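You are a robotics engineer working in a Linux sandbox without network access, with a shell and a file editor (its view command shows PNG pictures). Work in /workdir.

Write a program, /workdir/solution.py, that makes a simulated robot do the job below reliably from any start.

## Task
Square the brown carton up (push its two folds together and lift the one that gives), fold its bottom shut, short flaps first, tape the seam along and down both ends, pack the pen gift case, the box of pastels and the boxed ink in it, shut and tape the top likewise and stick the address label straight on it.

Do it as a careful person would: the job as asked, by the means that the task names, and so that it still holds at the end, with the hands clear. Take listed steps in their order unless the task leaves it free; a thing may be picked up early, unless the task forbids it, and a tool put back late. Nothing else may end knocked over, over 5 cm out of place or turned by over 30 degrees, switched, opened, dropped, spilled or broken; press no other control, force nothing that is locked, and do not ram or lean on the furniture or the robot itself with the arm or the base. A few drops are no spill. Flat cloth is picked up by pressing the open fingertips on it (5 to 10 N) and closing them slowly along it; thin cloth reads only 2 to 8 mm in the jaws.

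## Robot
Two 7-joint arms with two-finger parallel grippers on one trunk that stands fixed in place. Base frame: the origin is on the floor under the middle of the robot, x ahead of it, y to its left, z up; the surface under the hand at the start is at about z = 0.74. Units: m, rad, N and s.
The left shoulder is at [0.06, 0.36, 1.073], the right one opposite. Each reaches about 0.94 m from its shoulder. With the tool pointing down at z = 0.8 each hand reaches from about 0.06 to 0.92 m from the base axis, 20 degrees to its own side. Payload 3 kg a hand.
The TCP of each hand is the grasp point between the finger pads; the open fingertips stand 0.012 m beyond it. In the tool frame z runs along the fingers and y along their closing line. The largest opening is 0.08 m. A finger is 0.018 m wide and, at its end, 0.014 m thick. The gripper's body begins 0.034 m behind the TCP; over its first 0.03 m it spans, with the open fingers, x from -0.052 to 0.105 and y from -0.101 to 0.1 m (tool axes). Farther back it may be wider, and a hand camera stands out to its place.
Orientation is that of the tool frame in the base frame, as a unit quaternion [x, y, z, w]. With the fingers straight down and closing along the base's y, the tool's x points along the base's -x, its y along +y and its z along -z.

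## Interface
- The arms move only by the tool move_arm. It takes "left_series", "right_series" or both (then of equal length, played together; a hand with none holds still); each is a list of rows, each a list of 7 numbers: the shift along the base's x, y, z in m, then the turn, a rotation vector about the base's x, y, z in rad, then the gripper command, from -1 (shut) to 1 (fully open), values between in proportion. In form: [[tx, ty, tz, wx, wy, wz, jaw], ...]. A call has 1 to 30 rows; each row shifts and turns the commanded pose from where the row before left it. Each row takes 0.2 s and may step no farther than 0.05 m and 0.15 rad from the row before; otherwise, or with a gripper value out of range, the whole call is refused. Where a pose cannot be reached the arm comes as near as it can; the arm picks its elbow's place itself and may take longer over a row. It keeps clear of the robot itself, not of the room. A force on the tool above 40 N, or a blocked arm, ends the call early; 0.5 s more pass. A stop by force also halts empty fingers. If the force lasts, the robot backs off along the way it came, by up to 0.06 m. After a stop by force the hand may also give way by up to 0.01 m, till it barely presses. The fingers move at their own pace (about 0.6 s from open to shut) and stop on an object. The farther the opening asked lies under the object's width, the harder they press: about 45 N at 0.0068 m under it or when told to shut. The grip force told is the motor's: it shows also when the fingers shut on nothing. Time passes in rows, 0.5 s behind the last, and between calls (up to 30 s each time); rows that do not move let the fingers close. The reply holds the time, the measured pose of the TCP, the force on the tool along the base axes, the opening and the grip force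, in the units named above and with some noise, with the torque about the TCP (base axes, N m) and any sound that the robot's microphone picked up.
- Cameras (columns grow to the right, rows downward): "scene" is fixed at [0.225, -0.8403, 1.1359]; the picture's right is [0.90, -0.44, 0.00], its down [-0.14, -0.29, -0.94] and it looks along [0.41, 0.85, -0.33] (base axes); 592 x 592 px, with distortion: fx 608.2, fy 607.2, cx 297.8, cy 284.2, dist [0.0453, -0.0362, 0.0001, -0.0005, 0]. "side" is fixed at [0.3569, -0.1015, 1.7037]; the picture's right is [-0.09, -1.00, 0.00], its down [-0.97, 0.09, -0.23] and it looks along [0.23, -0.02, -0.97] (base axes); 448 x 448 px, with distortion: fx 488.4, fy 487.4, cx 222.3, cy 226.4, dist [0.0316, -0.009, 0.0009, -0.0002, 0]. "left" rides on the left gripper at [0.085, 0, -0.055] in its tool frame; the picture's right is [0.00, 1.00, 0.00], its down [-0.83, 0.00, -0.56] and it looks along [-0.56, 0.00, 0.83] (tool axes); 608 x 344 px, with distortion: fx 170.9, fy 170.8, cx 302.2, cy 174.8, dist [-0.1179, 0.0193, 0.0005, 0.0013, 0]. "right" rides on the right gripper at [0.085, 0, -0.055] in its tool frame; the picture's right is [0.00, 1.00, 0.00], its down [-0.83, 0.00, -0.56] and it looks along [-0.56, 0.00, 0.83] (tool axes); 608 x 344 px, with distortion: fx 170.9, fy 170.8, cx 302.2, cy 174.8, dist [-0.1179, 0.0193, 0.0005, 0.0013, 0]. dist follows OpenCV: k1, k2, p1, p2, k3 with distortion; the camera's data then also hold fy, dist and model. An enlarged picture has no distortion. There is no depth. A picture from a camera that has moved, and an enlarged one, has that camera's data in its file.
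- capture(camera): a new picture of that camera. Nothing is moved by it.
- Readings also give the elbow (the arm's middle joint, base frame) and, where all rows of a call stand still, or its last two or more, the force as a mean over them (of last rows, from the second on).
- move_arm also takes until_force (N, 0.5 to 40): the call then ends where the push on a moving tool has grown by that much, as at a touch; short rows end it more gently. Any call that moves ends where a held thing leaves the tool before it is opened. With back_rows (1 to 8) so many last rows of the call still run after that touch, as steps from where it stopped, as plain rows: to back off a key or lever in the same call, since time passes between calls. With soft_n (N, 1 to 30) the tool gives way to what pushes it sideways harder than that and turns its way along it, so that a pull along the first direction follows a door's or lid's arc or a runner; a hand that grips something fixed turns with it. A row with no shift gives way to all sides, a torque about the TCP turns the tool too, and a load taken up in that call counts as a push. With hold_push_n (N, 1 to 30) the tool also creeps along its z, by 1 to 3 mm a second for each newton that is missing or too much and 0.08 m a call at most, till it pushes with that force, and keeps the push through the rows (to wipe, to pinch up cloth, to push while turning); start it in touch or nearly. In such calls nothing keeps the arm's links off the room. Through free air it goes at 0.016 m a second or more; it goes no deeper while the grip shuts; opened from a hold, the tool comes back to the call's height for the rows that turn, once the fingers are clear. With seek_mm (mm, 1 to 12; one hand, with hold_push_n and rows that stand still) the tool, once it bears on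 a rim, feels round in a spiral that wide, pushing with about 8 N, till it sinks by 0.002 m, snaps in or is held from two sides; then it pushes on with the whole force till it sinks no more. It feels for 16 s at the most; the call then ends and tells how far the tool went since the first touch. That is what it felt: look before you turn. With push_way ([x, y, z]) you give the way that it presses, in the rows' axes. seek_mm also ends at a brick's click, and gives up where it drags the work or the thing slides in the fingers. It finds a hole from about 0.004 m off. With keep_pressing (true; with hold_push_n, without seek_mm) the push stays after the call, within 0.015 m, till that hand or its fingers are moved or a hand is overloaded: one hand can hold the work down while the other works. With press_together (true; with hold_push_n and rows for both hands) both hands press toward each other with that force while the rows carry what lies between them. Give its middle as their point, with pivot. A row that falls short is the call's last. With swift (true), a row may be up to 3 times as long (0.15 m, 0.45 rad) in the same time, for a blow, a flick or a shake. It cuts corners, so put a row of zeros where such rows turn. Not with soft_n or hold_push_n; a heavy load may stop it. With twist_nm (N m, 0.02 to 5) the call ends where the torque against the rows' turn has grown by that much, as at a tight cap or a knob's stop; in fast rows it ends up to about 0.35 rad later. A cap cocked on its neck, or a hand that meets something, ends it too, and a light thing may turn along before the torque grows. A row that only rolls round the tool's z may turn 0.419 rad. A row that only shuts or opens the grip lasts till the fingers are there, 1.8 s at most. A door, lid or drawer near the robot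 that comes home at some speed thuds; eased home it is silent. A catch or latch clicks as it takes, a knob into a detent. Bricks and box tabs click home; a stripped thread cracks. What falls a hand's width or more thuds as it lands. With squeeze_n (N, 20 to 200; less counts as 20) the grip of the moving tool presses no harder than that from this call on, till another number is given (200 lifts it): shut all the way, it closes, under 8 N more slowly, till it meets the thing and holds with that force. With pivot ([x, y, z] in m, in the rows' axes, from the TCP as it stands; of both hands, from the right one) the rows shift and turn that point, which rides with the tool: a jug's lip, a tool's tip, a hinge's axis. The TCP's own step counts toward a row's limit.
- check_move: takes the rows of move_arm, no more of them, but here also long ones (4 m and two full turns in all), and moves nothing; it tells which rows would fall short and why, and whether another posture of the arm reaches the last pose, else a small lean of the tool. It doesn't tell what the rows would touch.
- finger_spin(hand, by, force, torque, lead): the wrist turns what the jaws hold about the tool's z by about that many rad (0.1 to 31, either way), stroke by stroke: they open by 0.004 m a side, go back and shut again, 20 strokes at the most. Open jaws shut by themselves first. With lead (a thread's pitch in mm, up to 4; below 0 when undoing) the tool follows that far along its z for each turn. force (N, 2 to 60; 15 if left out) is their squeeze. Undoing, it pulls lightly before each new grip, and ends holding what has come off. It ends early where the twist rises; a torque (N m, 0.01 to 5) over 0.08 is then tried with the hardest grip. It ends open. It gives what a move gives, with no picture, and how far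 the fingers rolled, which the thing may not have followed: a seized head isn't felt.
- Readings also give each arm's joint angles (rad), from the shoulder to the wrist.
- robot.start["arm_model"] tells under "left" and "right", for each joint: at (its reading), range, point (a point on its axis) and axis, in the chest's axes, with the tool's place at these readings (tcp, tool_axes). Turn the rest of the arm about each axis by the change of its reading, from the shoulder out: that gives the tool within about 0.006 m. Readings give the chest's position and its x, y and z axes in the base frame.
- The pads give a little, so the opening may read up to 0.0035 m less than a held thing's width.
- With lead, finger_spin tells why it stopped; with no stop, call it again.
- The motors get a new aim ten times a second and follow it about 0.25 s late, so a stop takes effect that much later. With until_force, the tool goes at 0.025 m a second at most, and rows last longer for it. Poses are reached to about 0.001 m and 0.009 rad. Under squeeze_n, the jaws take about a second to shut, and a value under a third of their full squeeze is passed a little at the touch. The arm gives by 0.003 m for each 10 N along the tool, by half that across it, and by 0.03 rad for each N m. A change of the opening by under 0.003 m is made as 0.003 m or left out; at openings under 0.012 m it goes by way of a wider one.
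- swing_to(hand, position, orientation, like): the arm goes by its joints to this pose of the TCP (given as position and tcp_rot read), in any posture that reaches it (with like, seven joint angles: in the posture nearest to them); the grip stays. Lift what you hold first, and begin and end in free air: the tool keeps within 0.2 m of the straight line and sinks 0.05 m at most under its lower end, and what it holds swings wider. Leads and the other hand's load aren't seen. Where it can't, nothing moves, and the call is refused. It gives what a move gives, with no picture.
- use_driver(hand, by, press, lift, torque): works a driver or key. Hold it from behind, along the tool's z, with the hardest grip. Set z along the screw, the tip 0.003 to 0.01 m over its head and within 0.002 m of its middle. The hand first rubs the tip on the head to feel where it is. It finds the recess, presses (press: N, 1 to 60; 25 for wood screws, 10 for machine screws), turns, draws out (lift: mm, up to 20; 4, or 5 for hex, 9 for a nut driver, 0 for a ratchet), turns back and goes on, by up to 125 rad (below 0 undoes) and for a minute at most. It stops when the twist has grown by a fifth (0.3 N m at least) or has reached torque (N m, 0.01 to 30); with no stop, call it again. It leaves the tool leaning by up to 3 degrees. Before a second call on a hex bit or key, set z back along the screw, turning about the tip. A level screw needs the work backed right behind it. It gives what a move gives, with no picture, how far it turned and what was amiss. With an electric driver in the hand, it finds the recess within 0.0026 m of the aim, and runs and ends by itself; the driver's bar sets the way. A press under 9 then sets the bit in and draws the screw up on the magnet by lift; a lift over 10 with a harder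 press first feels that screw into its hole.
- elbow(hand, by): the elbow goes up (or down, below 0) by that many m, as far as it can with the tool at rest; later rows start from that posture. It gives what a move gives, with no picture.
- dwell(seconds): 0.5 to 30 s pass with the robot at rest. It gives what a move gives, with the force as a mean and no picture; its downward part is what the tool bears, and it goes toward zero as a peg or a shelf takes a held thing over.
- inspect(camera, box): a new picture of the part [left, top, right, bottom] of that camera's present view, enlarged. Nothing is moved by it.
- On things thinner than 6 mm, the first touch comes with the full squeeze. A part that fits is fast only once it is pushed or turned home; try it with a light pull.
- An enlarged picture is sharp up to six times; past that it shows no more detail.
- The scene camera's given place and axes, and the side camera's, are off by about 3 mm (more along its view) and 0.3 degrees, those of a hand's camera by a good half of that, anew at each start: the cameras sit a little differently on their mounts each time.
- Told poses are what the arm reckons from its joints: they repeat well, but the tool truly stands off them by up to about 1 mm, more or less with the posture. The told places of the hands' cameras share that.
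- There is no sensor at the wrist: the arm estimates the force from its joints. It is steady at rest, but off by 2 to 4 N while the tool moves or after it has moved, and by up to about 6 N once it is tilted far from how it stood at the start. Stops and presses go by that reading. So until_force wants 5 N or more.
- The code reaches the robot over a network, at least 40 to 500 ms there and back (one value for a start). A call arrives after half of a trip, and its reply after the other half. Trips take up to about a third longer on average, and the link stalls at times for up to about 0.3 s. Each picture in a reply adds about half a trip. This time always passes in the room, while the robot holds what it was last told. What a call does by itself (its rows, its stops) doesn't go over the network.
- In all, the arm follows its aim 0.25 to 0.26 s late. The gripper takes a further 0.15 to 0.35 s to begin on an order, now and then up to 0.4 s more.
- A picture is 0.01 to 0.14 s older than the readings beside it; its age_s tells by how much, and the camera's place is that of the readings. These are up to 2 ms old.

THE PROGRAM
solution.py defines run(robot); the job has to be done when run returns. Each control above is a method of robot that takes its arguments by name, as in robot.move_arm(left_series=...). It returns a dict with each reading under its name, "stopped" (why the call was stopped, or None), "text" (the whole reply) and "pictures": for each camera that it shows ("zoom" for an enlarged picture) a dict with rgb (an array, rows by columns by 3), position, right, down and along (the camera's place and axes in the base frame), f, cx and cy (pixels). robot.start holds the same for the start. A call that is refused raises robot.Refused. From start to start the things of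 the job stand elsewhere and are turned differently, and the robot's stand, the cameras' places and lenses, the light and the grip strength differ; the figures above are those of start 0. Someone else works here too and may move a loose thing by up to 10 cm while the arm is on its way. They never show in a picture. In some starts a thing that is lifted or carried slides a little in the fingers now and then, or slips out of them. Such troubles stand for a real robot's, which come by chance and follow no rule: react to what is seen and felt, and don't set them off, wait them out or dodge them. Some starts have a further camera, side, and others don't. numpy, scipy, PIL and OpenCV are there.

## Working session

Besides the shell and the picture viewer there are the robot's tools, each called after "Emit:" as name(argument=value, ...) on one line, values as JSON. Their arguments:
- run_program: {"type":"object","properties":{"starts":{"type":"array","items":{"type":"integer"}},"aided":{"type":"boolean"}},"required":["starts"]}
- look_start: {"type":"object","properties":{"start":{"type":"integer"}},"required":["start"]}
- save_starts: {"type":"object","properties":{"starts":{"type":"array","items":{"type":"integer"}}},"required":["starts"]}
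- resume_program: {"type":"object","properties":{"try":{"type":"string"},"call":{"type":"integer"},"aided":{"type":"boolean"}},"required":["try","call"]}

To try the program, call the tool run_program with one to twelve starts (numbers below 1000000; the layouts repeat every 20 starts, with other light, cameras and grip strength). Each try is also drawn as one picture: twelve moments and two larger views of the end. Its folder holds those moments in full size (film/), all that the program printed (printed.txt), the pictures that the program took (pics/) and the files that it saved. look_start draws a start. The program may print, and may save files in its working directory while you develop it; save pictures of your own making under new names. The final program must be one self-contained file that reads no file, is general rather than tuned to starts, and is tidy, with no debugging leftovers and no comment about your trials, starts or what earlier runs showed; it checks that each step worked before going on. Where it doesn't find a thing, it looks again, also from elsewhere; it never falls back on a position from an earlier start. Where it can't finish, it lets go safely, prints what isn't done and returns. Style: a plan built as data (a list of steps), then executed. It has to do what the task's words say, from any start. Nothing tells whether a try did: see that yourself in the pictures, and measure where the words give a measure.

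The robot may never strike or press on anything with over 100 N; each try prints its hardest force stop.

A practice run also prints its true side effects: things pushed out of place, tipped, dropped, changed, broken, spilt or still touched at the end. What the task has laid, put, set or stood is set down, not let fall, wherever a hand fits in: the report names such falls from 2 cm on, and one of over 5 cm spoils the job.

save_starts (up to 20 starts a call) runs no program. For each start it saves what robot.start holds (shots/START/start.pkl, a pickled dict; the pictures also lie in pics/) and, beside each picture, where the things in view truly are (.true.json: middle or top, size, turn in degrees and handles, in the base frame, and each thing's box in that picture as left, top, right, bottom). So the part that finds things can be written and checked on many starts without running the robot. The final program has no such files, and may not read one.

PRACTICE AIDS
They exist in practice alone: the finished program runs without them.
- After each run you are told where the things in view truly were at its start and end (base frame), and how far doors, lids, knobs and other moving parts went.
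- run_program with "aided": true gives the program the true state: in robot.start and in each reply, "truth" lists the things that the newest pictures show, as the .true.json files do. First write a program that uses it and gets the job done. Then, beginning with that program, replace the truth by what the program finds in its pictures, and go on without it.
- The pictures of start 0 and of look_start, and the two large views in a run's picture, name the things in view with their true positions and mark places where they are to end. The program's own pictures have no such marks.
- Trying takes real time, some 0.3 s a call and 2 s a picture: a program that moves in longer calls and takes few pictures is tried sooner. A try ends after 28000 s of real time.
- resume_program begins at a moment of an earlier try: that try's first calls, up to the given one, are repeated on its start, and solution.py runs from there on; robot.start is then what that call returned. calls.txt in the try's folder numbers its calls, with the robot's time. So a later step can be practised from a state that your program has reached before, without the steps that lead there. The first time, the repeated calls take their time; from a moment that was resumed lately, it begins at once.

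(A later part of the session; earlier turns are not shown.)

```bash
cd /workdir && cat src/b_vision.py src/c_motion.py
```

```text
# ---------------------------------------------------------------- vision

# Colours are log(R/G), log(G/B) and log(brightness), less those of the table.
# Each thing has a test for its pixels and a direction in which it stands out at its outline.
Colour = namedtuple("Colour", "test contrast")
BROWN = Colour(lambda r, b, v: (r > 0.22) & (r < 0.58) & (b > 0.05) & (b < 0.6), vec(1, 0.5, 0))
ORANGE = Colour(lambda r, b, v: (r > 0.52) & (b > 0.42), vec(0.5, 0.5, 0))
GREEN = Colour(lambda r, b, v: (r < -0.17) & (b > -0.1) & (v < -0.15), vec(-0.5, 0.1, -0.3))
BLUE = Colour(lambda r, b, v: (b + r < -0.36) & (b < -0.22), vec(-0.4, -0.8, -0.1))
PAPER = Colour(lambda r, b, v: (abs(r - 0.14) < 0.09) & (abs(b + 0.05) < 0.13) & (v > -0.05), vec(0.6, 0, 0.3))
TABLE_GREEN = Colour(lambda r, b, v: (0.4 * b - 0.6 * r > -0.05) & (abs(r) < 0.17), vec(-1.8, 1.2, 0))
GOODS_COLOUR = {"pen case": GREEN, "pastels": ORANGE, "ink": BLUE}


def sample(image, pixels):
    """An image's values at these (column, row) places; 0 outside it."""
    flat = pixels.reshape(len(pixels), -1, 2).astype("f4")
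    values = cv2.remap(image, flat, None, cv2.INTER_LINEAR)
    return values.reshape(pixels.shape[:-1] + image.shape[2:])


class View:
    """A picture with its lens distortion taken out, as colours relative to the table's."""
    F, SIZE = 200.0, (700, 460)

    def __init__(self, picture, table_colour=None, hidden=()):
        self.position = vec(*picture["position"])
        self.axes = np.array([picture["right"], picture["down"], picture["along"]], float)
        self.centre = vec(*self.SIZE) / 2
        lens = np.array([[picture["f"], 0, picture["cx"] - 0.5], [0, picture.get("fy", picture["f"]), picture["cy"] - 0.5], [0, 0, 1]])
        plain = np.array([[self.F, 0, self.centre[0]], [0, self.F, self.centre[1]], [0, 0, 1]])
        maps = cv2.initUndistortRectifyMap(lens, vec(*picture.get("dist", [0] * 5)), None, plain, self.SIZE, cv2.CV_32FC2)[0]
        rgb = cv2.GaussianBlur(np.asarray(picture["rgb"], "f4"), (0, 0), 0.6) + 2
        logs = np.log(cv2.remap(rgb, maps, None, cv2.INTER_LINEAR, borderMode=cv2.BORDER_REPLICATE))
        colours = np.dstack([logs[..., 0] - logs[..., 1], logs[..., 1] - logs[..., 2], logs.mean(2)])
        self.valid = cv2.erode(cv2.remap(np.ones(rgb.shape[:2], "u1"), maps, None, cv2.INTER_NEAREST), np.ones((5, 5)))
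        for ball in hidden:
            depth = (ball[:3] - self.position) @ self.axes[2]
            if depth > ball[3]:
                middle = self.project(ball[:3]).clip(-9999, 9999)
                cv2.circle(self.valid, middle.astype(int), int(1.25 * self.F * ball[3] / depth), 0, -1)
        self.table_colour = self.find_table_colour(colours, table_colour)
        self.colours = (colours - self.table_colour).astype("f4")

    def find_table_colour(self, colours, known):
        """The first time it is the green that prevails in the middle of the table; later only its brightness changes."""
        if known is None:
            pixels = self.project(np.array(list(product(np.arange(0.4, 0.75, 0.005), np.arange(-0.58, 0.1, 0.005), [TABLE]))))
            seen = sample(colours.astype("f4"), pixels)[sample(self.valid, pixels) > 0]
            green = seen[:, :2] @ (-0.6, 0.4) - (seen[:, 2] < np.percentile(seen[:, 2], 15))
            return np.median(seen[green > np.percentile(green, 75)], axis=0)
        alike = (abs(colours - known) < (0.04, 0.04, 0.7)).all(2) & (self.valid > 0)
        return np.r_[known[:2], np.median(colours[alike, 2])] if alike.sum() > 1500 else known

    def project(self, points):
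        seen = (points - self.position) @ self.axes.T
        return self.centre + self.F * seen[..., :2] / np.maximum(seen[..., 2:], 0.01)

    def mask(self, colour):
        smooth = cv2.GaussianBlur(self.colours, (0, 0), 0.8)
        return (colour.test(*np.moveaxis(smooth, 2, 0)) & (self.valid > 0)).astype("f4")

    def silhouette(self, faces):
        image = np.zeros(self.valid.shape, "u1")
        for corners in self.project(faces):
            cv2.fillConvexPoly(image, np.round(16 * corners.clip(-9999, 9999)).astype("i4"), 1, shift=4)
        return image

    def outline_errors(self, faces_now, faces_nudged, colour, reach):
        """For points on the model's outline: how far the picture's edge lies outside it (pixels),
        how that changes with each nudge, how clear the edge is and how much outline the point stands for."""
        shares = np.linspace(0.06, 0.94, 10)[:, None]

        def along_edges(faces):
            corners = self.project(faces)[:, :, None]
            return (corners + shares * (np.roll(corners, -1, 1) - corners)).reshape(-1, len(shares), 2)

        points = along_edges(faces_now)
        run = points[:, -1] - points[:, 0]
        length = np.linalg.norm(run, axis=1) + 1e-9
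        normal = np.repeat(run[:, ::-1] * (1, -1) / length[:, None], len(shares), 0)
        points, length = points.reshape(-1, 2), np.repeat(length, len(shares))
        sides = sample(self.silhouette(faces_now), points[:, None] + normal[:, None] * vec(-2, 2)[:, None]).astype(int)
        normal *= (sides[:, :1] - sides[:, 1:])
        seen = sample(self.valid, points[:, None] + normal[:, None] * vec(-3, 3)[:, None]).min(1)
        keep = (sides[:, 0] != sides[:, 1]) & (seen > 0) & (length > 2)
        if keep.sum() < 8:
            return None
        points, normal = points[keep], normal[keep]
        offsets = np.arange(-reach - 1.5, reach + 1.6, 0.5)
        profile = sample((self.colours @ colour.contrast).astype("f4"), points[:, None] + normal[:, None] * offsets[:, None])
        drop, offsets = profile[:, :-4] - profile[:, 4:], offsets[2:-2]
        best = np.argmax((np.minimum(drop, 0.25) + 0.1 * drop) * np.exp(-0.4 * (offsets / reach) ** 2), 1)
        peak = np.maximum(drop, 1e-6) ** 2 * (abs(offsets - offsets[best, None]) < 1.6)
        slopes = [((along_edges(faces).reshape(-1, 2)[keep] - points) * normal).sum(1) for faces in faces_nudged]
        clearness = np.clip(drop[np.arange(len(best)), best] / 0.1, 0, 1) ** 2
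        return peak @ offsets / peak.sum(1), np.stack(slopes, 1), clearness, np.minimum(length[keep], 120) / 60


Fit = namedtuple("Fit", "spot extra score")


def fit(views, model, colour, spot, extra=(), reaches=(12, 8, 5, 3, 2, 2)):
    """Move a model (its faces, as a function of some angles) till its outline lies on the pictures' edges.

    The score is the share of the outline that found an edge.
    """
    values = vec(*spot, *extra)
    nudges = vec(0.001, 0.001, 0.5, *[1] * len(extra))
    start, score = values.copy(), 0.0

    def faces(numbers):
        return Spot(*numbers[:3]).world(model(*numbers[3:]))

    for reach in reaches:
        now, nudged = faces(values), [faces(values + nudge) for nudge in np.diag(nudges)]
        found = [view.outline_errors(now, nudged, colour, reach) for view in views]
        if not any(found):
            break
        error, slopes, clearness, share = (np.concatenate(part) for part in zip(*filter(None, found)))
        hold = np.diag([0.002] * 3 + [0.02] * len(extra))
        step = np.zeros(len(values))
        for scale in (reach, reach / 2, reach / 3):
            weight = clearness * share / (1 + ((error - slopes @ step) / scale) ** 2) ** 2
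            step = np.linalg.solve(slopes.T * weight @ slopes + hold, slopes.T * weight @ error - hold @ ((values - start) / nudges))
        values += step * nudges
        score = np.average(clearness * (abs(error - slopes @ step) < 1.6), weights=share)
    return Fit(Spot(*values[:3]), values[3:], score)


class TopView:
    """The views laid onto a level plane, as a map of the space before the robot."""
    CELL = 0.003
    XS, YS = np.arange(0.15, 1.1, CELL), np.arange(-0.95, 0.55, CELL)

    def __init__(self, views, height):
        grid = np.dstack([*np.meshgrid(self.XS, self.YS, indexing="ij"), np.full((len(self.XS), len(self.YS)), TABLE + height)])
        self.views, self.pixels = views, [view.project(grid) for view in views]
        slant = np.array([np.hypot(*np.moveaxis(grid - view.position, 2, 0)[:2]) for view in views])
        slant[np.array([sample(view.valid, pixels) for view, pixels in zip(views, self.pixels)]) == 0] = 9
        self.steepest = slant.argmin(0)

    def mask(self, colour, any_view=False):
        masks = np.array([sample(view.mask(colour), pixels) > 0.5 for view, pixels in zip(self.views, self.pixels)])
        return (masks.any(0) if any_view else np.take_along_axis(masks, self.steepest[None], 0)[0]).astype("u1")

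    def patches(self, colour, close=3, thin=2, any_view=False):
        """The (x, y) points of each patch of a colour, the largest first."""
        mask = cv2.morphologyEx(self.mask(colour, any_view), cv2.MORPH_CLOSE, np.ones((close, close)))
        count, labels, stats, _ = cv2.connectedComponentsWithStats(cv2.morphologyEx(mask, cv2.MORPH_OPEN, np.ones((thin, thin))))
        order = 1 + np.argsort(-stats[1:, cv2.CC_STAT_AREA])[:12]
        return [np.argwhere(labels == i) * self.CELL + (self.XS[0], self.YS[0]) for i in order]


def rectangle(points):
    """The smallest rectangle round the points: its spot (x along the longer side) and its sides."""
    middle, sides, yaw = cv2.minAreaRect(points.astype("f4"))
    return Spot(*middle, yaw if sides[0] >= sides[1] else yaw + 90), sorted(sides, reverse=True)


# ---------------------------------------------------------------- motion

BASE = Spot(0, 0, 0)
TRAVEL = 0.34                               # height of a hand on its way
SIDES = {"left": -1, "right": 1}
PARKED = {"left": Pose(vec(0.42, 0.25, TRAVEL), down(160), 0.08), "right": Pose(vec(0.42, -0.56, TRAVEL), down(200), 0.08)}
MIDDLE_BEARING = {"left": 90, "right": 225}  # of the camera, in the wrist's range
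POSTURES = {"down": {"left": (0.3, 0.1, 0.1, 2.0, 0, 1.0, 0), "right": (0, -0.1, 0.1, 2.2, 0, 1.0, 0.5)},
            "level": {"left": (0.69, 0.81, 0.1, 1.92, 2.27, 1.24, 0.27), "right": (-0.3, 0.4, -0.5, 2.2, 1.2, 1.7, 0.3)}}
HAND_BALLS = np.array([*[(0, y, -0.055, 0.021) for y in np.linspace(-0.083, 0.083, 8)],
                       *[(0, y, -0.088, 0.028) for y in np.linspace(-0.076, 0.076, 6)],
                       (-0.04, 0, -0.068, 0.02), (0.055, 0, -0.07, 0.02), (0.093, 0, -0.072, 0.023),
                       (0, 0, -0.145, 0.047), (0, 0, -0.19, 0.052), (0, 0, -0.23, 0.052)])


def hand_balls(pose):
    """The hand as balls: x, y, z and radius."""
    fingers = [(0, side * (pose.width / 2 + 0.8 * r), z, r) for side in (-1, 1) for z, r in ((0.004, 0.009), (-0.011, 0.011), (-0.027, 0.014))]
    balls = np.vstack([fingers, HAND_BALLS])
    return np.c_[balls[:, :3] @ pose.R.T + pose.p, balls[:, 3]]


def both(pose_of, *cases):
    """The ways of both hands, from a function of a hand's side and each case."""
    return {hand: [pose_of(side, *case) for case in cases] for hand, side in SIDES.items()}


def rotation_between(start, end):
    return Rotation.from_matrix(end @ start.T).as_rotvec()


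class Body:
    """The robot, moved by hand poses that are given in a frame on the table."""

    def __init__(self, robot):
        self.robot, self.readings = robot, robot.start
        self.aim = {hand: self.pose(hand) for hand in HANDS}
        self.posture = "down"
        self.heard = ""

    def call(self, control, **arguments):
        reply = getattr(self.robot, control)(**arguments)
        self.heard += str(reply.get("heard") or "")
        if "left_position" in reply:
            self.readings = reply
        return reply

    def pose(self, hand):
        R = Rotation.from_quat(self.readings[hand + "_tcp_rot"]).as_matrix()
        return Pose(vec(*self.readings[hand + "_position"]), R, self.opening(hand))

    def opening(self, hand):
        return float(self.readings[hand + "_opening"])

    def force(self, hand, frame=BASE):
        return vec(*self.readings[hand + "_contact_force"]) @ frame.R

    def aimed(self, hand, frame=BASE):
        return frame.inside(self.aim[hand])

    def settle(self):
        """Take the poses that the hands have as their aims."""
        self.aim = {hand: self.pose(hand)._replace(width=aim.width) for hand, aim in self.aim.items()}

    def rows(self, ways, step, swing):
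        """Cut the ways into rows of move_arm, each with the poses that it leads to."""
        now, rows = dict(self.aim), []
        for leg in range(max(map(len, ways.values()))):
            goals = {hand: Pose(*(old if new is None else new for old, new in zip(now[hand], way[min(leg, len(way) - 1)])))
                     for hand, way in ways.items()}
            changes = {hand: np.r_[goal.p - now[hand].p, rotation_between(now[hand].R, goal.R)] for hand, goal in goals.items()}
            count = int(max(max(np.linalg.norm(c[:3]) / step, np.degrees(np.linalg.norm(c[3:])) / swing) for c in changes.values()) + 0.999)
            for _ in range(max(count, 1)):
                row = {hand: change / max(count, 1) for hand, change in changes.items()}
                now = {**now, **{hand: Pose(now[hand].p + part[:3], Rotation.from_rotvec(part[3:]).as_matrix() @ now[hand].R, goals[hand].width)
                                 for hand, part in row.items()}}
                rows.append(({hand: [*part.tolist(), min(float(now[hand].width) / 0.04 - 1, 1.0)] for hand, part in row.items()}, now))
        return rows

    def move(self, frame, step=0.03, swing=7, left=None, right=None, **options):
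        """Move through one pose or a list of them. True if a touch that was asked for ended the move."""
        ways = {hand: [frame.pose(pose) for pose in (way if isinstance(way, list) else [way])]
                for hand, way in zip(HANDS, (left, right)) if way is not None}
        if not options:
            ways = {hand: ways.get(hand, [self.aim[hand]]) for hand in HANDS}
        rows = self.rows(ways, step, swing)
        for first in range(0, len(rows), 30):
            part = rows[first:first + 30]
            stopped = self.call("move_arm", **{hand + "_series": [row[hand] for row, _ in part] for hand in ways}, **options)["stopped"]
            self.aim = part[-1][1]
            if stopped:
                self.settle()
                if "as much as was asked" not in stopped:
                    raise Trouble(stopped)
                return True
        return False

    def shift(self, hand, by, step=0.03, **options):
        return self.move(BASE, step, **{hand: shifted(self.aimed(hand), by)}, **options)

    def grip(self, hand, width, **options):
        """Open or shut the fingers; gives the opening."""
        self.move(BASE, **{hand: [self.aimed(hand)._replace(width=width)] * (7 if width == 0 else 4)}, **options)
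        return self.opening(hand)

    def wait(self, seconds):
        self.call("dwell", seconds=seconds)

    def rise(self, height=TRAVEL):
        self.settle()
        low = {hand: self.aimed(hand) for hand in HANDS if self.aimed(hand).p[2] < height - 0.02}
        if low:
            self.move(BASE, 0.04, **{hand: shifted(pose, (height - pose.p[2]) * Z) for hand, pose in low.items()})

    def travel(self, frame, height=TRAVEL, **goals):
        """Bring hands that point more or less down up, round by the way the wrists allow, and over their goals."""
        self.rise(height)
        if self.posture != "down":
            self.swing("down", BASE, **{hand: Pose(self.aimed(hand).p - side * 0.04 * Y, down(180 + 40 * side), 0.08) for hand, side in SIDES.items()})
        starts, goals = {hand: self.aimed(hand) for hand in HANDS}, {hand: BASE.inside(frame.pose(goal)) for hand, goal in goals.items()}
        ends = {hand: np.r_[goals[hand].p[:2], max(height, goals[hand].p[2])] if hand in goals else starts[hand].p for hand in HANDS}
        closing = np.linalg.norm(ends["left"] - ends["right"]) < min(0.36, np.linalg.norm(starts["left"].p - starts["right"].p))
        crowded = np.linalg.norm(starts["left"].p - starts["right"].p) < 0.3
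        ways = {}
        for hand, goal in goals.items():
            start = starts[hand]
            first, last = (nearest(bearing(pose.R[:, 0]), MIDDLE_BEARING[hand]) for pose in (start, goal))
            halfway = down((first + last) / 2) if abs(last - first) > 90 else Rotation.from_matrix([start.R, goal.R]).mean().as_matrix()
            shares = (0, 0, 1) if closing else (1, 1, 1) if crowded else (0.5, 1, 1)
            ways[hand] = [Pose(start.p + shares[0] * (ends[hand] - start.p), start.R, goal.width)] if crowded and not closing else []
            ways[hand] += [Pose(start.p + share * (ends[hand] - start.p), R, goal.width) for share, R in zip(shares, (halfway, goal.R, goal.R))]
        self.move(BASE, 0.045, 8.4, **ways)
        for hand in goals:
            if np.linalg.norm(self.pose(hand).p - self.aim[hand].p) > 0.015:
                raise Trouble(f"the {hand} hand can't get there")

    def swing(self, posture, frame, **goals):
        """Change the arms' postures, in free air."""
        for hand, goal in goals.items():
            goal = frame.pose(goal)
            self.call("swing_to", hand=hand, position=goal.p.tolist(), orientation=Rotation.from_matrix(goal.R).as_quat().tolist(),
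                      like=list(POSTURES[posture][hand]))
        self.posture = posture
        self.settle()

    def views(self, hands, table_colour):
        hidden = np.vstack([hand_balls(self.pose(hand)) for hand in HANDS])
        return [View(self.call("capture", camera=hand)["pictures"][hand], table_colour, hidden) for hand in hands]
```

```bash
cd /workdir && cat src/d_find.py src/e_poses.py src/f_room.py
```

```text
# ---------------------------------------------------------------- finding things

Table = namedtuple("Table", "front left right")
Good = namedtuple("Good", "spot size")
CLEAR = 0.5                                 # a fit with a lower score has found nothing


def best_of(fits, score=lambda found: found.score):
    found = max(fits, key=score, default=None)
    return found if found and score(found) > CLEAR else None


def on_table(table, points):
    x, y = np.mean(points, 0)[:2]
    return table.front - 0.02 < x < table.front + 0.6 and table.right < y < table.left


def area(patch):
    return len(patch) * TopView.CELL ** 2


def find_table(views):
    patches = TopView(views, 0).patches(TABLE_GREEN, close=5, thin=7)
    if not patches or area(patches[0]) < 0.1:
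        return None
    points = np.vstack([patch for patch in patches if area(patch) > 0.2 * area(patches[0])])

    def extent(axis, least):
        values, counts = np.unique(points[:, axis].round(4), return_counts=True)
        return values[counts * TopView.CELL > least][[0, -1]]

    return Table(extent(0, 0.25)[0], *extent(1, 0.12)[::-1])


def find_flat(views, table):
    """The flat carton; its x runs from the fold that the upper layer's slots are nearer to."""
    patches = [patch for patch in TopView(views, 0.008).patches(BROWN, close=5, thin=15) if area(patch) > 0.04 and on_table(table, patch)]
    guesses = [Spot(*patch.mean(0), bearing(np.linalg.eigh(np.cov(patch.T))[1][:, 1])) for patch in patches]
    found = best_of(fit(views, lambda: FLAT_FACES, BROWN, guess.moved(yaw=yaw)) for guess in guesses for yaw in (-12, 0, 12))
    if found is None:
        return None

    def slot_darkness(spot):
        grid = np.array([[(x, y, 0.009) for y in (*np.linspace(-0.11, -0.06, 12), *np.linspace(0.06, 0.11, 12))] for x in np.arange(-0.05, -0.019, 0.001)])
        lines = [sample(view.colours[..., 2], view.project(spot.world(grid))).mean(1) for view in views]
        return sum(np.median(line) - line.min() for line in lines)

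    return max(found.spot, found.spot.moved(yaw=180), key=slot_darkness)


def find_leaflet(views, table, flat):
    """The middle of the leaflet's foot; it leans back along its x."""
    top, middle = TopView(views, 0), (table.left + table.right) / 2
    green, edge = top.mask(TABLE_GREEN), []
    for column in np.flatnonzero(abs(top.YS - middle) < 0.13):
        local = flat.local(np.c_[top.XS, np.full((len(top.XS), 2), top.YS[column])])
        free = (green[:, column] > 0) | ((abs(local[:, 0]) < FLAT_HALF + 0.012) & (abs(local[:, 1]) < OPEN_END + 0.012))
        covered = np.convolve(~free & (top.XS > table.front + 0.2), np.ones(25), "valid") > 23
        if covered.any():
            edge.append((top.XS[covered.argmax() + 1], top.YS[column] - middle))
    if len(edge) < 40:
        return None
    x, y = np.array(edge).T
    slope = np.median((x[25:] - x[:-25]) / (y[25:] - y[:-25]))
    return Spot(np.median(x - slope * y), middle, -np.degrees(np.arctan(slope)))


def label_faces(height):
    return quad(vec(-LABEL[0] / 2, -LABEL[1] / 2, height), LABEL[0] * X, LABEL[1] * Y)[None]


def find_label(views, height, where):
    """The label at this height, among the places that a test allows; its x points away from the robot."""
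    patches = [patch for view in views for patch in TopView([view], height).patches(PAPER, thin=3)
               if np.allclose(rectangle(patch)[1], LABEL, atol=0.03) and where(patch.mean(0))]
    found = best_of(fit(views, lambda: label_faces(height), PAPER, rectangle(patch)[0], reaches=(6, 4, 3, 2)) for patch in patches)
    return found and found.spot._replace(yaw=nearest(found.spot.yaw, 0, 180))


def filled(views, faces, colour):
    """The share of a model's picture that has the colour."""
    inside = [view.mask(colour)[(view.silhouette(faces) > 0) & (view.valid > 0)] for view in views]
    return np.concatenate(inside).mean() if sum(map(len, inside)) else 0.0


def find_good(views, name, where, base=0.0):
    """A good that stands at the height base, on whichever face."""
    colour, (length, width, height) = GOODS_COLOUR[name], GOODS[name]
    sizes = [(length, width, height)] + [(length, height, width)] * (width > height)
    candidates = []
    for patch in TopView(views, base + 0.7 * height).patches(colour, close=7, thin=3, any_view=True):
        if 0.25 < area(patch) / (length * width) < 4.5 and where(patch.mean(0)):
            guess = rectangle(patch)[0]
            for size, yaw in product(sizes, (0, 30, 60) if length == width else (0,)):
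                faces = standing(size) + base * Z
                found = fit(views, lambda: faces, colour, guess.moved(yaw=yaw), reaches=(8, 6, 4, 3, 2))
                merit = found.score * min(1.0, filled(views, found.spot.world(faces), colour) / 0.5) - 0.1 * (size != sizes[0])
                candidates.append((merit, Good(found.spot, size)))
    found = best_of(candidates, lambda candidate: candidate[0])
    return found and found[1]


def find_gun(views, table):
    """The gun, lying on its side: a long blue handle with a round blue hub near one end."""
    patches = [patch for patch in TopView(views, 0.05).patches(BLUE, thin=3) if area(patch) > 0.001 and on_table(table, patch)]
    guesses = []
    for handle, hub in product(patches, repeat=2):
        way = hub.mean(0) - handle.mean(0)
        if 0.08 < np.linalg.norm(way) < 0.16 and rectangle(hub)[1][1] > 0.055:
            spot = rectangle(handle)[0]
            guesses.append(Spot(*hub.mean(0), nearest(spot.yaw, bearing(way), 180)).moved(*-GUN_HUB[:2]))
    found = best_of(fit(views, lambda: GUN_BLUE, BLUE, guess, reaches=(8, 5, 3, 2, 2)) for guess in guesses)
    return found and found.spot


# ---------------------------------------------------------------- hand poses

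TIP = (0, 0, 0.012)

# Squaring, in a frame at the fold that stays down, x along the carton.
SQUARING_YAW = -90
SLIDE = 0.11                                # how far the carton is slid along while it rises


def leaned(lean, camera):
    return turn(Y, -lean) @ tool(-Z, camera)


def beside_fold(side, gap, height):
    """Fingers on end beside one of the flat carton's two folds."""
    return touching(vec(FLAT_HALF + side * (FLAT_HALF + gap), 0, height), leaned(9.5 + side / 2, side * X), TIP, 0.05)


def arc(angle):
    return WIDTH * vec(cos(angle), 0, sin(angle))


def slid(angle):
    return np.interp(angle, (44, 64), (0, SLIDE))


def rising_fold(angle):
    return vec(slid(angle) + LENGTH, 0, 2 * BOARD) + arc(angle)


def fold_on_fingers(angle, along=0.0, up=0.0):
    """The right fingers' flanks against the rising fold."""
    return touching(rising_fold(angle) + vec(along, 0, up), leaned(np.interp(angle, (40, 85), (10, 35)), X), (-0.0105, 0, -0.018), 0.05)


def fold_under_hand(angle, along=0.0, up=0.0):
    """The right hand's heel on the top wall, with its fingers behind the fold."""
    return touching(rising_fold(angle) + vec(along - 0.0545, 0, up), leaned(np.interp(angle, (104, 135), (35, 56)), X), (-0.052, 0, -0.05), 0.05)


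def backstop(angle, point):
    """The left fingers behind the other fold, which lean away as the wall rises."""
    way = vec(slid(angle), 0, np.interp(angle, (32, 44, 60, 76), (0, 0.003, 0.004, 0.012)))
    return touching(point + way, leaned(np.interp(angle, (44, 60, 76), (9, 14, 34)), -X), (-0.008, 0, 0.009), 0.05)


# All further poses are in a frame under the carton's middle, x along the carton.
Quarter = namedtuple("Quarter", "before after axis angle grip roll tilt")   # a quarter turn between both hands
STAND_UP = Quarter(LYING, BOTTOM_UP, X, -90, vec(0, -0.018, 0.04), 20, 0)
TIP_OVER = Quarter(BOTTOM_UP.flaps(90, 90), ON_END, Y, 90, vec(-0.02, 0, 0.01), -45, 0)
SET_UPRIGHT = Quarter(ON_END, UPRIGHT, Y, 90, vec(-0.034, 0, 0.018), -90, 8)


def clamp(side, quarter, gap, share=0.0, lift=0.0):
    """Fingertips on two opposite walls, at a share of the quarter turn."""
    Q, out, tilt = turn(quarter.axis, share * quarter.angle), side * quarter.axis, share * quarter.tilt
    camera = Q @ turn(quarter.axis, quarter.roll) @ Z
    point = (depth(quarter.before.centred() @ Q.T) + lift) * Z + Q @ quarter.grip + (quarter.axis @ (HALF_L, HALF_W, 0) + gap) * out
    return touching(point, tool(-cos(tilt) * out - sin(tilt) * camera, cos(tilt) * camera - sin(tilt) * out), (0.008, 0, 0.0115), 0.035)


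def level_lookout(side, quarter):
    out = side * quarter.axis
    return Pose((quarter.axis @ (HALF_L, HALF_W, 0) + 0.07) * out + 0.3 * Z, tool(-out, Z), 0.08)


def flap_point(hinge, angle, radius, thickness):
    """(outward, up) of a point on a flap, from its wall's line and the carton's middle."""
    return thickness * cos(angle) - radius * sin(angle), hinge + radius * cos(angle) + thickness * sin(angle)


def on_short_flap(side, shape, angle, up=0.0):
    """One finger behind a short flap, the other outside the carton."""
    out, height = flap_point(SHORT_HINGE, angle, np.interp(angle, (0, 90, 135), (0.06, 0.043, 0.038)), 0.0096)
    width = np.interp(angle, (10, 65), (0.014, 0.08))
    point = vec(side * (HALF_L - BOARD / 2 + out), -0.035 if shape.lower == OPEN else -0.01, shape.middle + height + up)
    R = leaned((side > 0) * np.interp(angle, (10, 70), (8, 4)), -Y)
    return touching(point, R, (0, -side * np.sign(R[0, 1]) * (width / 2 + 0.007), 0.005), width)


def on_long_flap(side, shape, angle, up=0.0, away=0.0, inside=False):
    """Both fingers on the outside of a long flap, or on its inside."""
    face = -1 if inside else 1
    out, height = flap_point(LONG_HINGE, angle, np.interp(-angle if inside else angle, (-80, -50, 0, 90), (0.058, 0.056, 0.056, 0.046)), 0.0076 * face)
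    lean = 20 if inside else np.interp(angle, (-45, -15), (42, 22))
    point = vec(side * 0.04, side * (HALF_W - BOARD / 2 + out + away), shape.middle + height + up)
    return touching(point, turn(X, -side * lean) @ tool(-Z, side * Y), (-0.003 * face, 0, 0.0055), 0.08)


def astride_flaps(shape, angle, along, up=0.0):
    """One of the left fingers on each long flap."""
    out, height = flap_point(LONG_HINGE, angle, 0.052, BOARD / 2)
    width = min(2 * (HALF_W - BOARD / 2 + out), 0.08) if along > 0 else 0.06
    return touching(vec(along, 0, shape.middle + height + up), leaned(-8 if along > 0 else 10, X), TIP, width)


def pinching_flap(up=0.0, width=0.05):
    return Pose(vec(0, HALF_W - BOARD / 2, 2 * OPEN_END - 0.018 + up), tool(-Z, X), width)


def gun_at(shape, along, up, lean, aside=0.0, roller=GUN_ROLLER):
    """The right hand's pose that has the gun's roller there, from the middle of the carton's top."""
    toward_roller, toward_blade = vec(-sin(lean), 0, -cos(lean)), vec(-cos(lean), 0, sin(lean))
    R = np.stack([toward_roller, toward_blade, np.cross(toward_roller, toward_blade)], 1)
    return Pose(vec(along, aside, shape.middle + SHUT_END + up) + R @ (GUN_GRIP.p - roller), R @ GUN_GRIP.R, 0.0)


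def gun_balls(pose):
    R = pose.R @ GUN_GRIP.R.T
    return np.c_[pose.p + (GUN_BALLS[:, :3] - GUN_GRIP.p) @ R.T, GUN_BALLS[:, 3]]


def on_gun(up=0.0, width=0.055):
    """In the frame of the lying gun."""
    return Pose(GUN_GRIP.p + (GUN_HEIGHT + up) * Z, GUN_GRIP.R, width)


def label_hand(point, way, width):
    """The left fingers one over the other, slanting down along a way."""
    return Pose(point, tool(cos(41) * way - sin(41) * Z, np.cross(Z, way)), width)


# Packing. A good is taken near its end, slantwise, so that its other end hangs low in the carton.
Packing = namedtuple("Packing", "end above pitch place yaw")
PACKING = {"pen case": Packing(0.066, 0.004, 13, vec(-0.047, 0.021, 0.069), 10),
           "pastels": Packing(0.036, 0.004, 25, vec(0.045, -0.017, 0.069), -170),
           "ink": Packing(0.0, -0.006, 0, vec(-0.003, -0.016, 0.078), 0)}


def on_good(name, size, packing):
    """In the good's frame; to pack it, or just to move it."""
    end, above, pitch = PACKING[name][:3] if packing else (0.0, -min(0.012, size[2] / 2 - 0.002), 0)
    return Pose(vec(-end, 0, size[2] + above), leaned(pitch, X), min(size[1] + 0.022, 0.08))


# ---------------------------------------------------------------- room to work

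Solid = namedtuple("Solid", "middle R half")
MARGIN = 0.012


def solid(spot, low, high, lean=0.0):
    R = spot.R @ turn(Y, lean)
    return Solid(spot.world([0, 0, 0]) + R @ (vec(*low) + high) / 2, R, (vec(*high) - low) / 2)


def good_solids(good):
    return [solid(good.spot, vec(*good.size) * (-0.5, -0.5, 0), vec(*good.size) * (0.5, 0.5, 1))]


def gun_solids(spot):
    return [solid(spot, (-0.058, -0.012, 0), (0.075, 0.05, 0.046)), solid(spot, (0.075, -0.032, 0), (0.185, 0.082, 0.058)),
            solid(spot, (0.185, -0.055, 0), (0.25, 0.01, 0.058))]


def placed(spot, balls):
    return np.c_[spot.world(balls[:, :3]), balls[:, 3]]


def clearance(balls, solids):
    """The least distance between balls and solids; below 0 where they overlap."""
    gaps = [1.0]
    for middle, R, half in solids:
        beyond = abs((balls[:, :3] - middle) @ R) - half
        gaps.append((np.linalg.norm(np.maximum(beyond, 0), axis=1) + np.minimum(beyond.max(1), 0) - balls[:, 3]).min())
    return min(gaps)


def face_balls(faces, spacing=0.03):
    """Faces as a net of points."""
    nets = []
    for corner, next_a, _, next_b in faces:
        a, b = (np.linspace(corner * 0, end - corner, 2 + int(np.linalg.norm(end - corner) / spacing)) for end in (next_a, next_b))
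        nets.append((corner + a[:, None] + b).reshape(-1, 3))
    points = np.vstack(nets)
    return np.c_[points, np.zeros(len(points))]


def reach_margin(hand, spot, poses):
    """How far these poses are from stretching the arm, or from folding it up fully."""
    fingers = np.array([pose.R[:, 2] for pose in poses]) @ spot.R.T
    wrist = spot.world([pose.p for pose in poses]) - 0.21 * fingers - SHOULDER[hand]
    along = (wrist * fingers).sum(1)
    span = np.hypot(np.sqrt((wrist ** 2).sum(1) - along ** 2) - 0.088, along)
    return min(0.718 - span.max(), span.min() - 0.2)


class Sweep:
    """The space that a part of the job takes, in its own frame."""

    def __init__(self, left=(), right=(), faces=(), gun=()):
        self.poses = {"left": list(left), "right": [*right, *gun]}
        self.gun = np.vstack([gun_balls(pose) for pose in gun]) if gun else None
        parts = [hand_balls(pose) for poses in self.poses.values() for pose in poses] + [face_balls(part) for part in faces]
        balls = np.vstack(parts + ([self.gun] if gun else []))
        self.balls = balls[balls[:, 2] - balls[:, 3] < LEAFLET[2]]
        self.low = self.balls[self.balls[:, 2] - self.balls[:, 3] < 0.08]

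    def reach(self, spot):
        return min(reach_margin(hand, spot, poses) for hand, poses in self.poses.items() if poses)


def turning_sweep(quarters):
    ways = both(clamp, *[(quarter, gap, share) for quarter in quarters for gap, share in ((0.025, 0), (0, 0), (0, 0.5), (0, 1), (0.025, 1))])
    faces = [resting(quarter.before.centred() @ turn(quarter.axis, share * quarter.angle).T) for quarter in quarters for share in (0, 0.33, 0.67, 1)]
    return ways, faces


def squaring_sweep():
    ways, faces = turning_sweep([STAND_UP])
    along = (SLIDE + LENGTH / 2) * X
    return Sweep([beside_fold(-1, 0.016, 0.002), backstop(86, vec(0, 0, 0.006)), *[shifted(pose, along) for pose in ways["left"]]],
                 [beside_fold(1, 0.016, 0.002), fold_on_fingers(11, 0.02), *[fold_on_fingers(angle) for angle in (32, 50, 64, 86)],
                  fold_under_hand(122), *[shifted(pose, along) for pose in ways["right"]]],
                 [FLAT_FACES + FLAT_HALF * X, *[part + along for part in faces]])


def working_sweep():
    ways, faces = turning_sweep([TIP_OVER, SET_UPRIGHT])
    shapes = (BOTTOM_UP, UPRIGHT)
    for more in (both(on_short_flap, *product(shapes, (-15, 146))), both(on_long_flap, *product(shapes, (-15, 90))),
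                 both(on_long_flap, (UPRIGHT, -95, 0, 0.03), (UPRIGHT, -132, 0, 0, True))):
        ways = {hand: ways[hand] + more[hand] for hand in HANDS}
    taping = ((-0.135, 0.1, -8), (-0.135, -0.05, -8), (0.1, 0.005, 50), (0.126, 0.005, 68), (0.126, -0.04, 68), (0.135, -0.043, 42))
    return Sweep(ways["left"] + [astride_flaps(shape, 90, -0.065) for shape in shapes], ways["right"],
                 faces + [UPRIGHT._replace(upper=SPLAYED).faces()], [gun_at(shape, *place) for shape in shapes for place in taping])


class Room:
    """What stands on the table, and where the work fits in."""

    def __init__(self, table, leaflet, label):
        self.table = table
        half = vec(*FEEDER) / 2
        self.fixed = [solid(leaflet, (0, -0.26, 0), (0.15, 0.26, np.hypot(LEAFLET[0], LEAFLET[2])), np.degrees(np.arctan2(LEAFLET[0], LEAFLET[2]))),
                      solid(label.moved(0.026), half * (-1, -1, 0), half * (1, 1, 2)),
                      solid(label, (-LABEL[0] / 2, -LABEL[1] / 2, FEEDER[2] - 0.004), (0, LABEL[1] / 2, FEEDER[2] + 0.002))]
        self.loose = {}

    def others(self, name=None):
        return [part for other, parts in self.loose.items() if other != name for part in parts]

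    def margin_at(self, sweep, spot):
        """The least room to spare: to the fixed things, to the arms' reach and between the gun and the right shoulder's column."""
        margin = min(clearance(placed(spot, sweep.balls), self.fixed), sweep.reach(spot) + MARGIN)
        if sweep.gun is not None:
            gun = placed(spot, sweep.gun)
            margin = min(margin, (np.linalg.norm(gun[:, :2] - SHOULDER["right"][:2], axis=1) - gun[:, 3] - 0.072).min())
        return margin

    def best_spot(self, sweep, spots):
        """Of these spots, the one with room to spare that has the fewest loose things in the way."""
        def merit(spot):
            low = placed(spot, sweep.low)
            gaps = np.array([clearance(low, parts) for parts in self.loose.values()])
            return 10 * min(self.margin_at(sweep, spot), 0.025) - 0.03 * (gaps < MARGIN).sum() + 0.2 * np.minimum(gaps, 0.03).sum()

        return max(spots, key=merit)

    def squaring_spot(self, sweep):
        grid = product(np.arange(0.1, 0.24, 0.015), np.arange(0.18, 0.46, 0.015))
        return self.best_spot(sweep, [Spot(self.table.front + x, self.table.left - y, SQUARING_YAW) for x, y in grid])

    def working_spot(self, sweep):
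        grid = product(np.arange(0.12, 0.28, 0.015), np.arange(0.28, 0.58, 0.02), (200, 205, 210, 215))
        return self.best_spot(sweep, [Spot(self.table.front + x, self.table.left - y, yaw) for x, y, yaw in grid])
```

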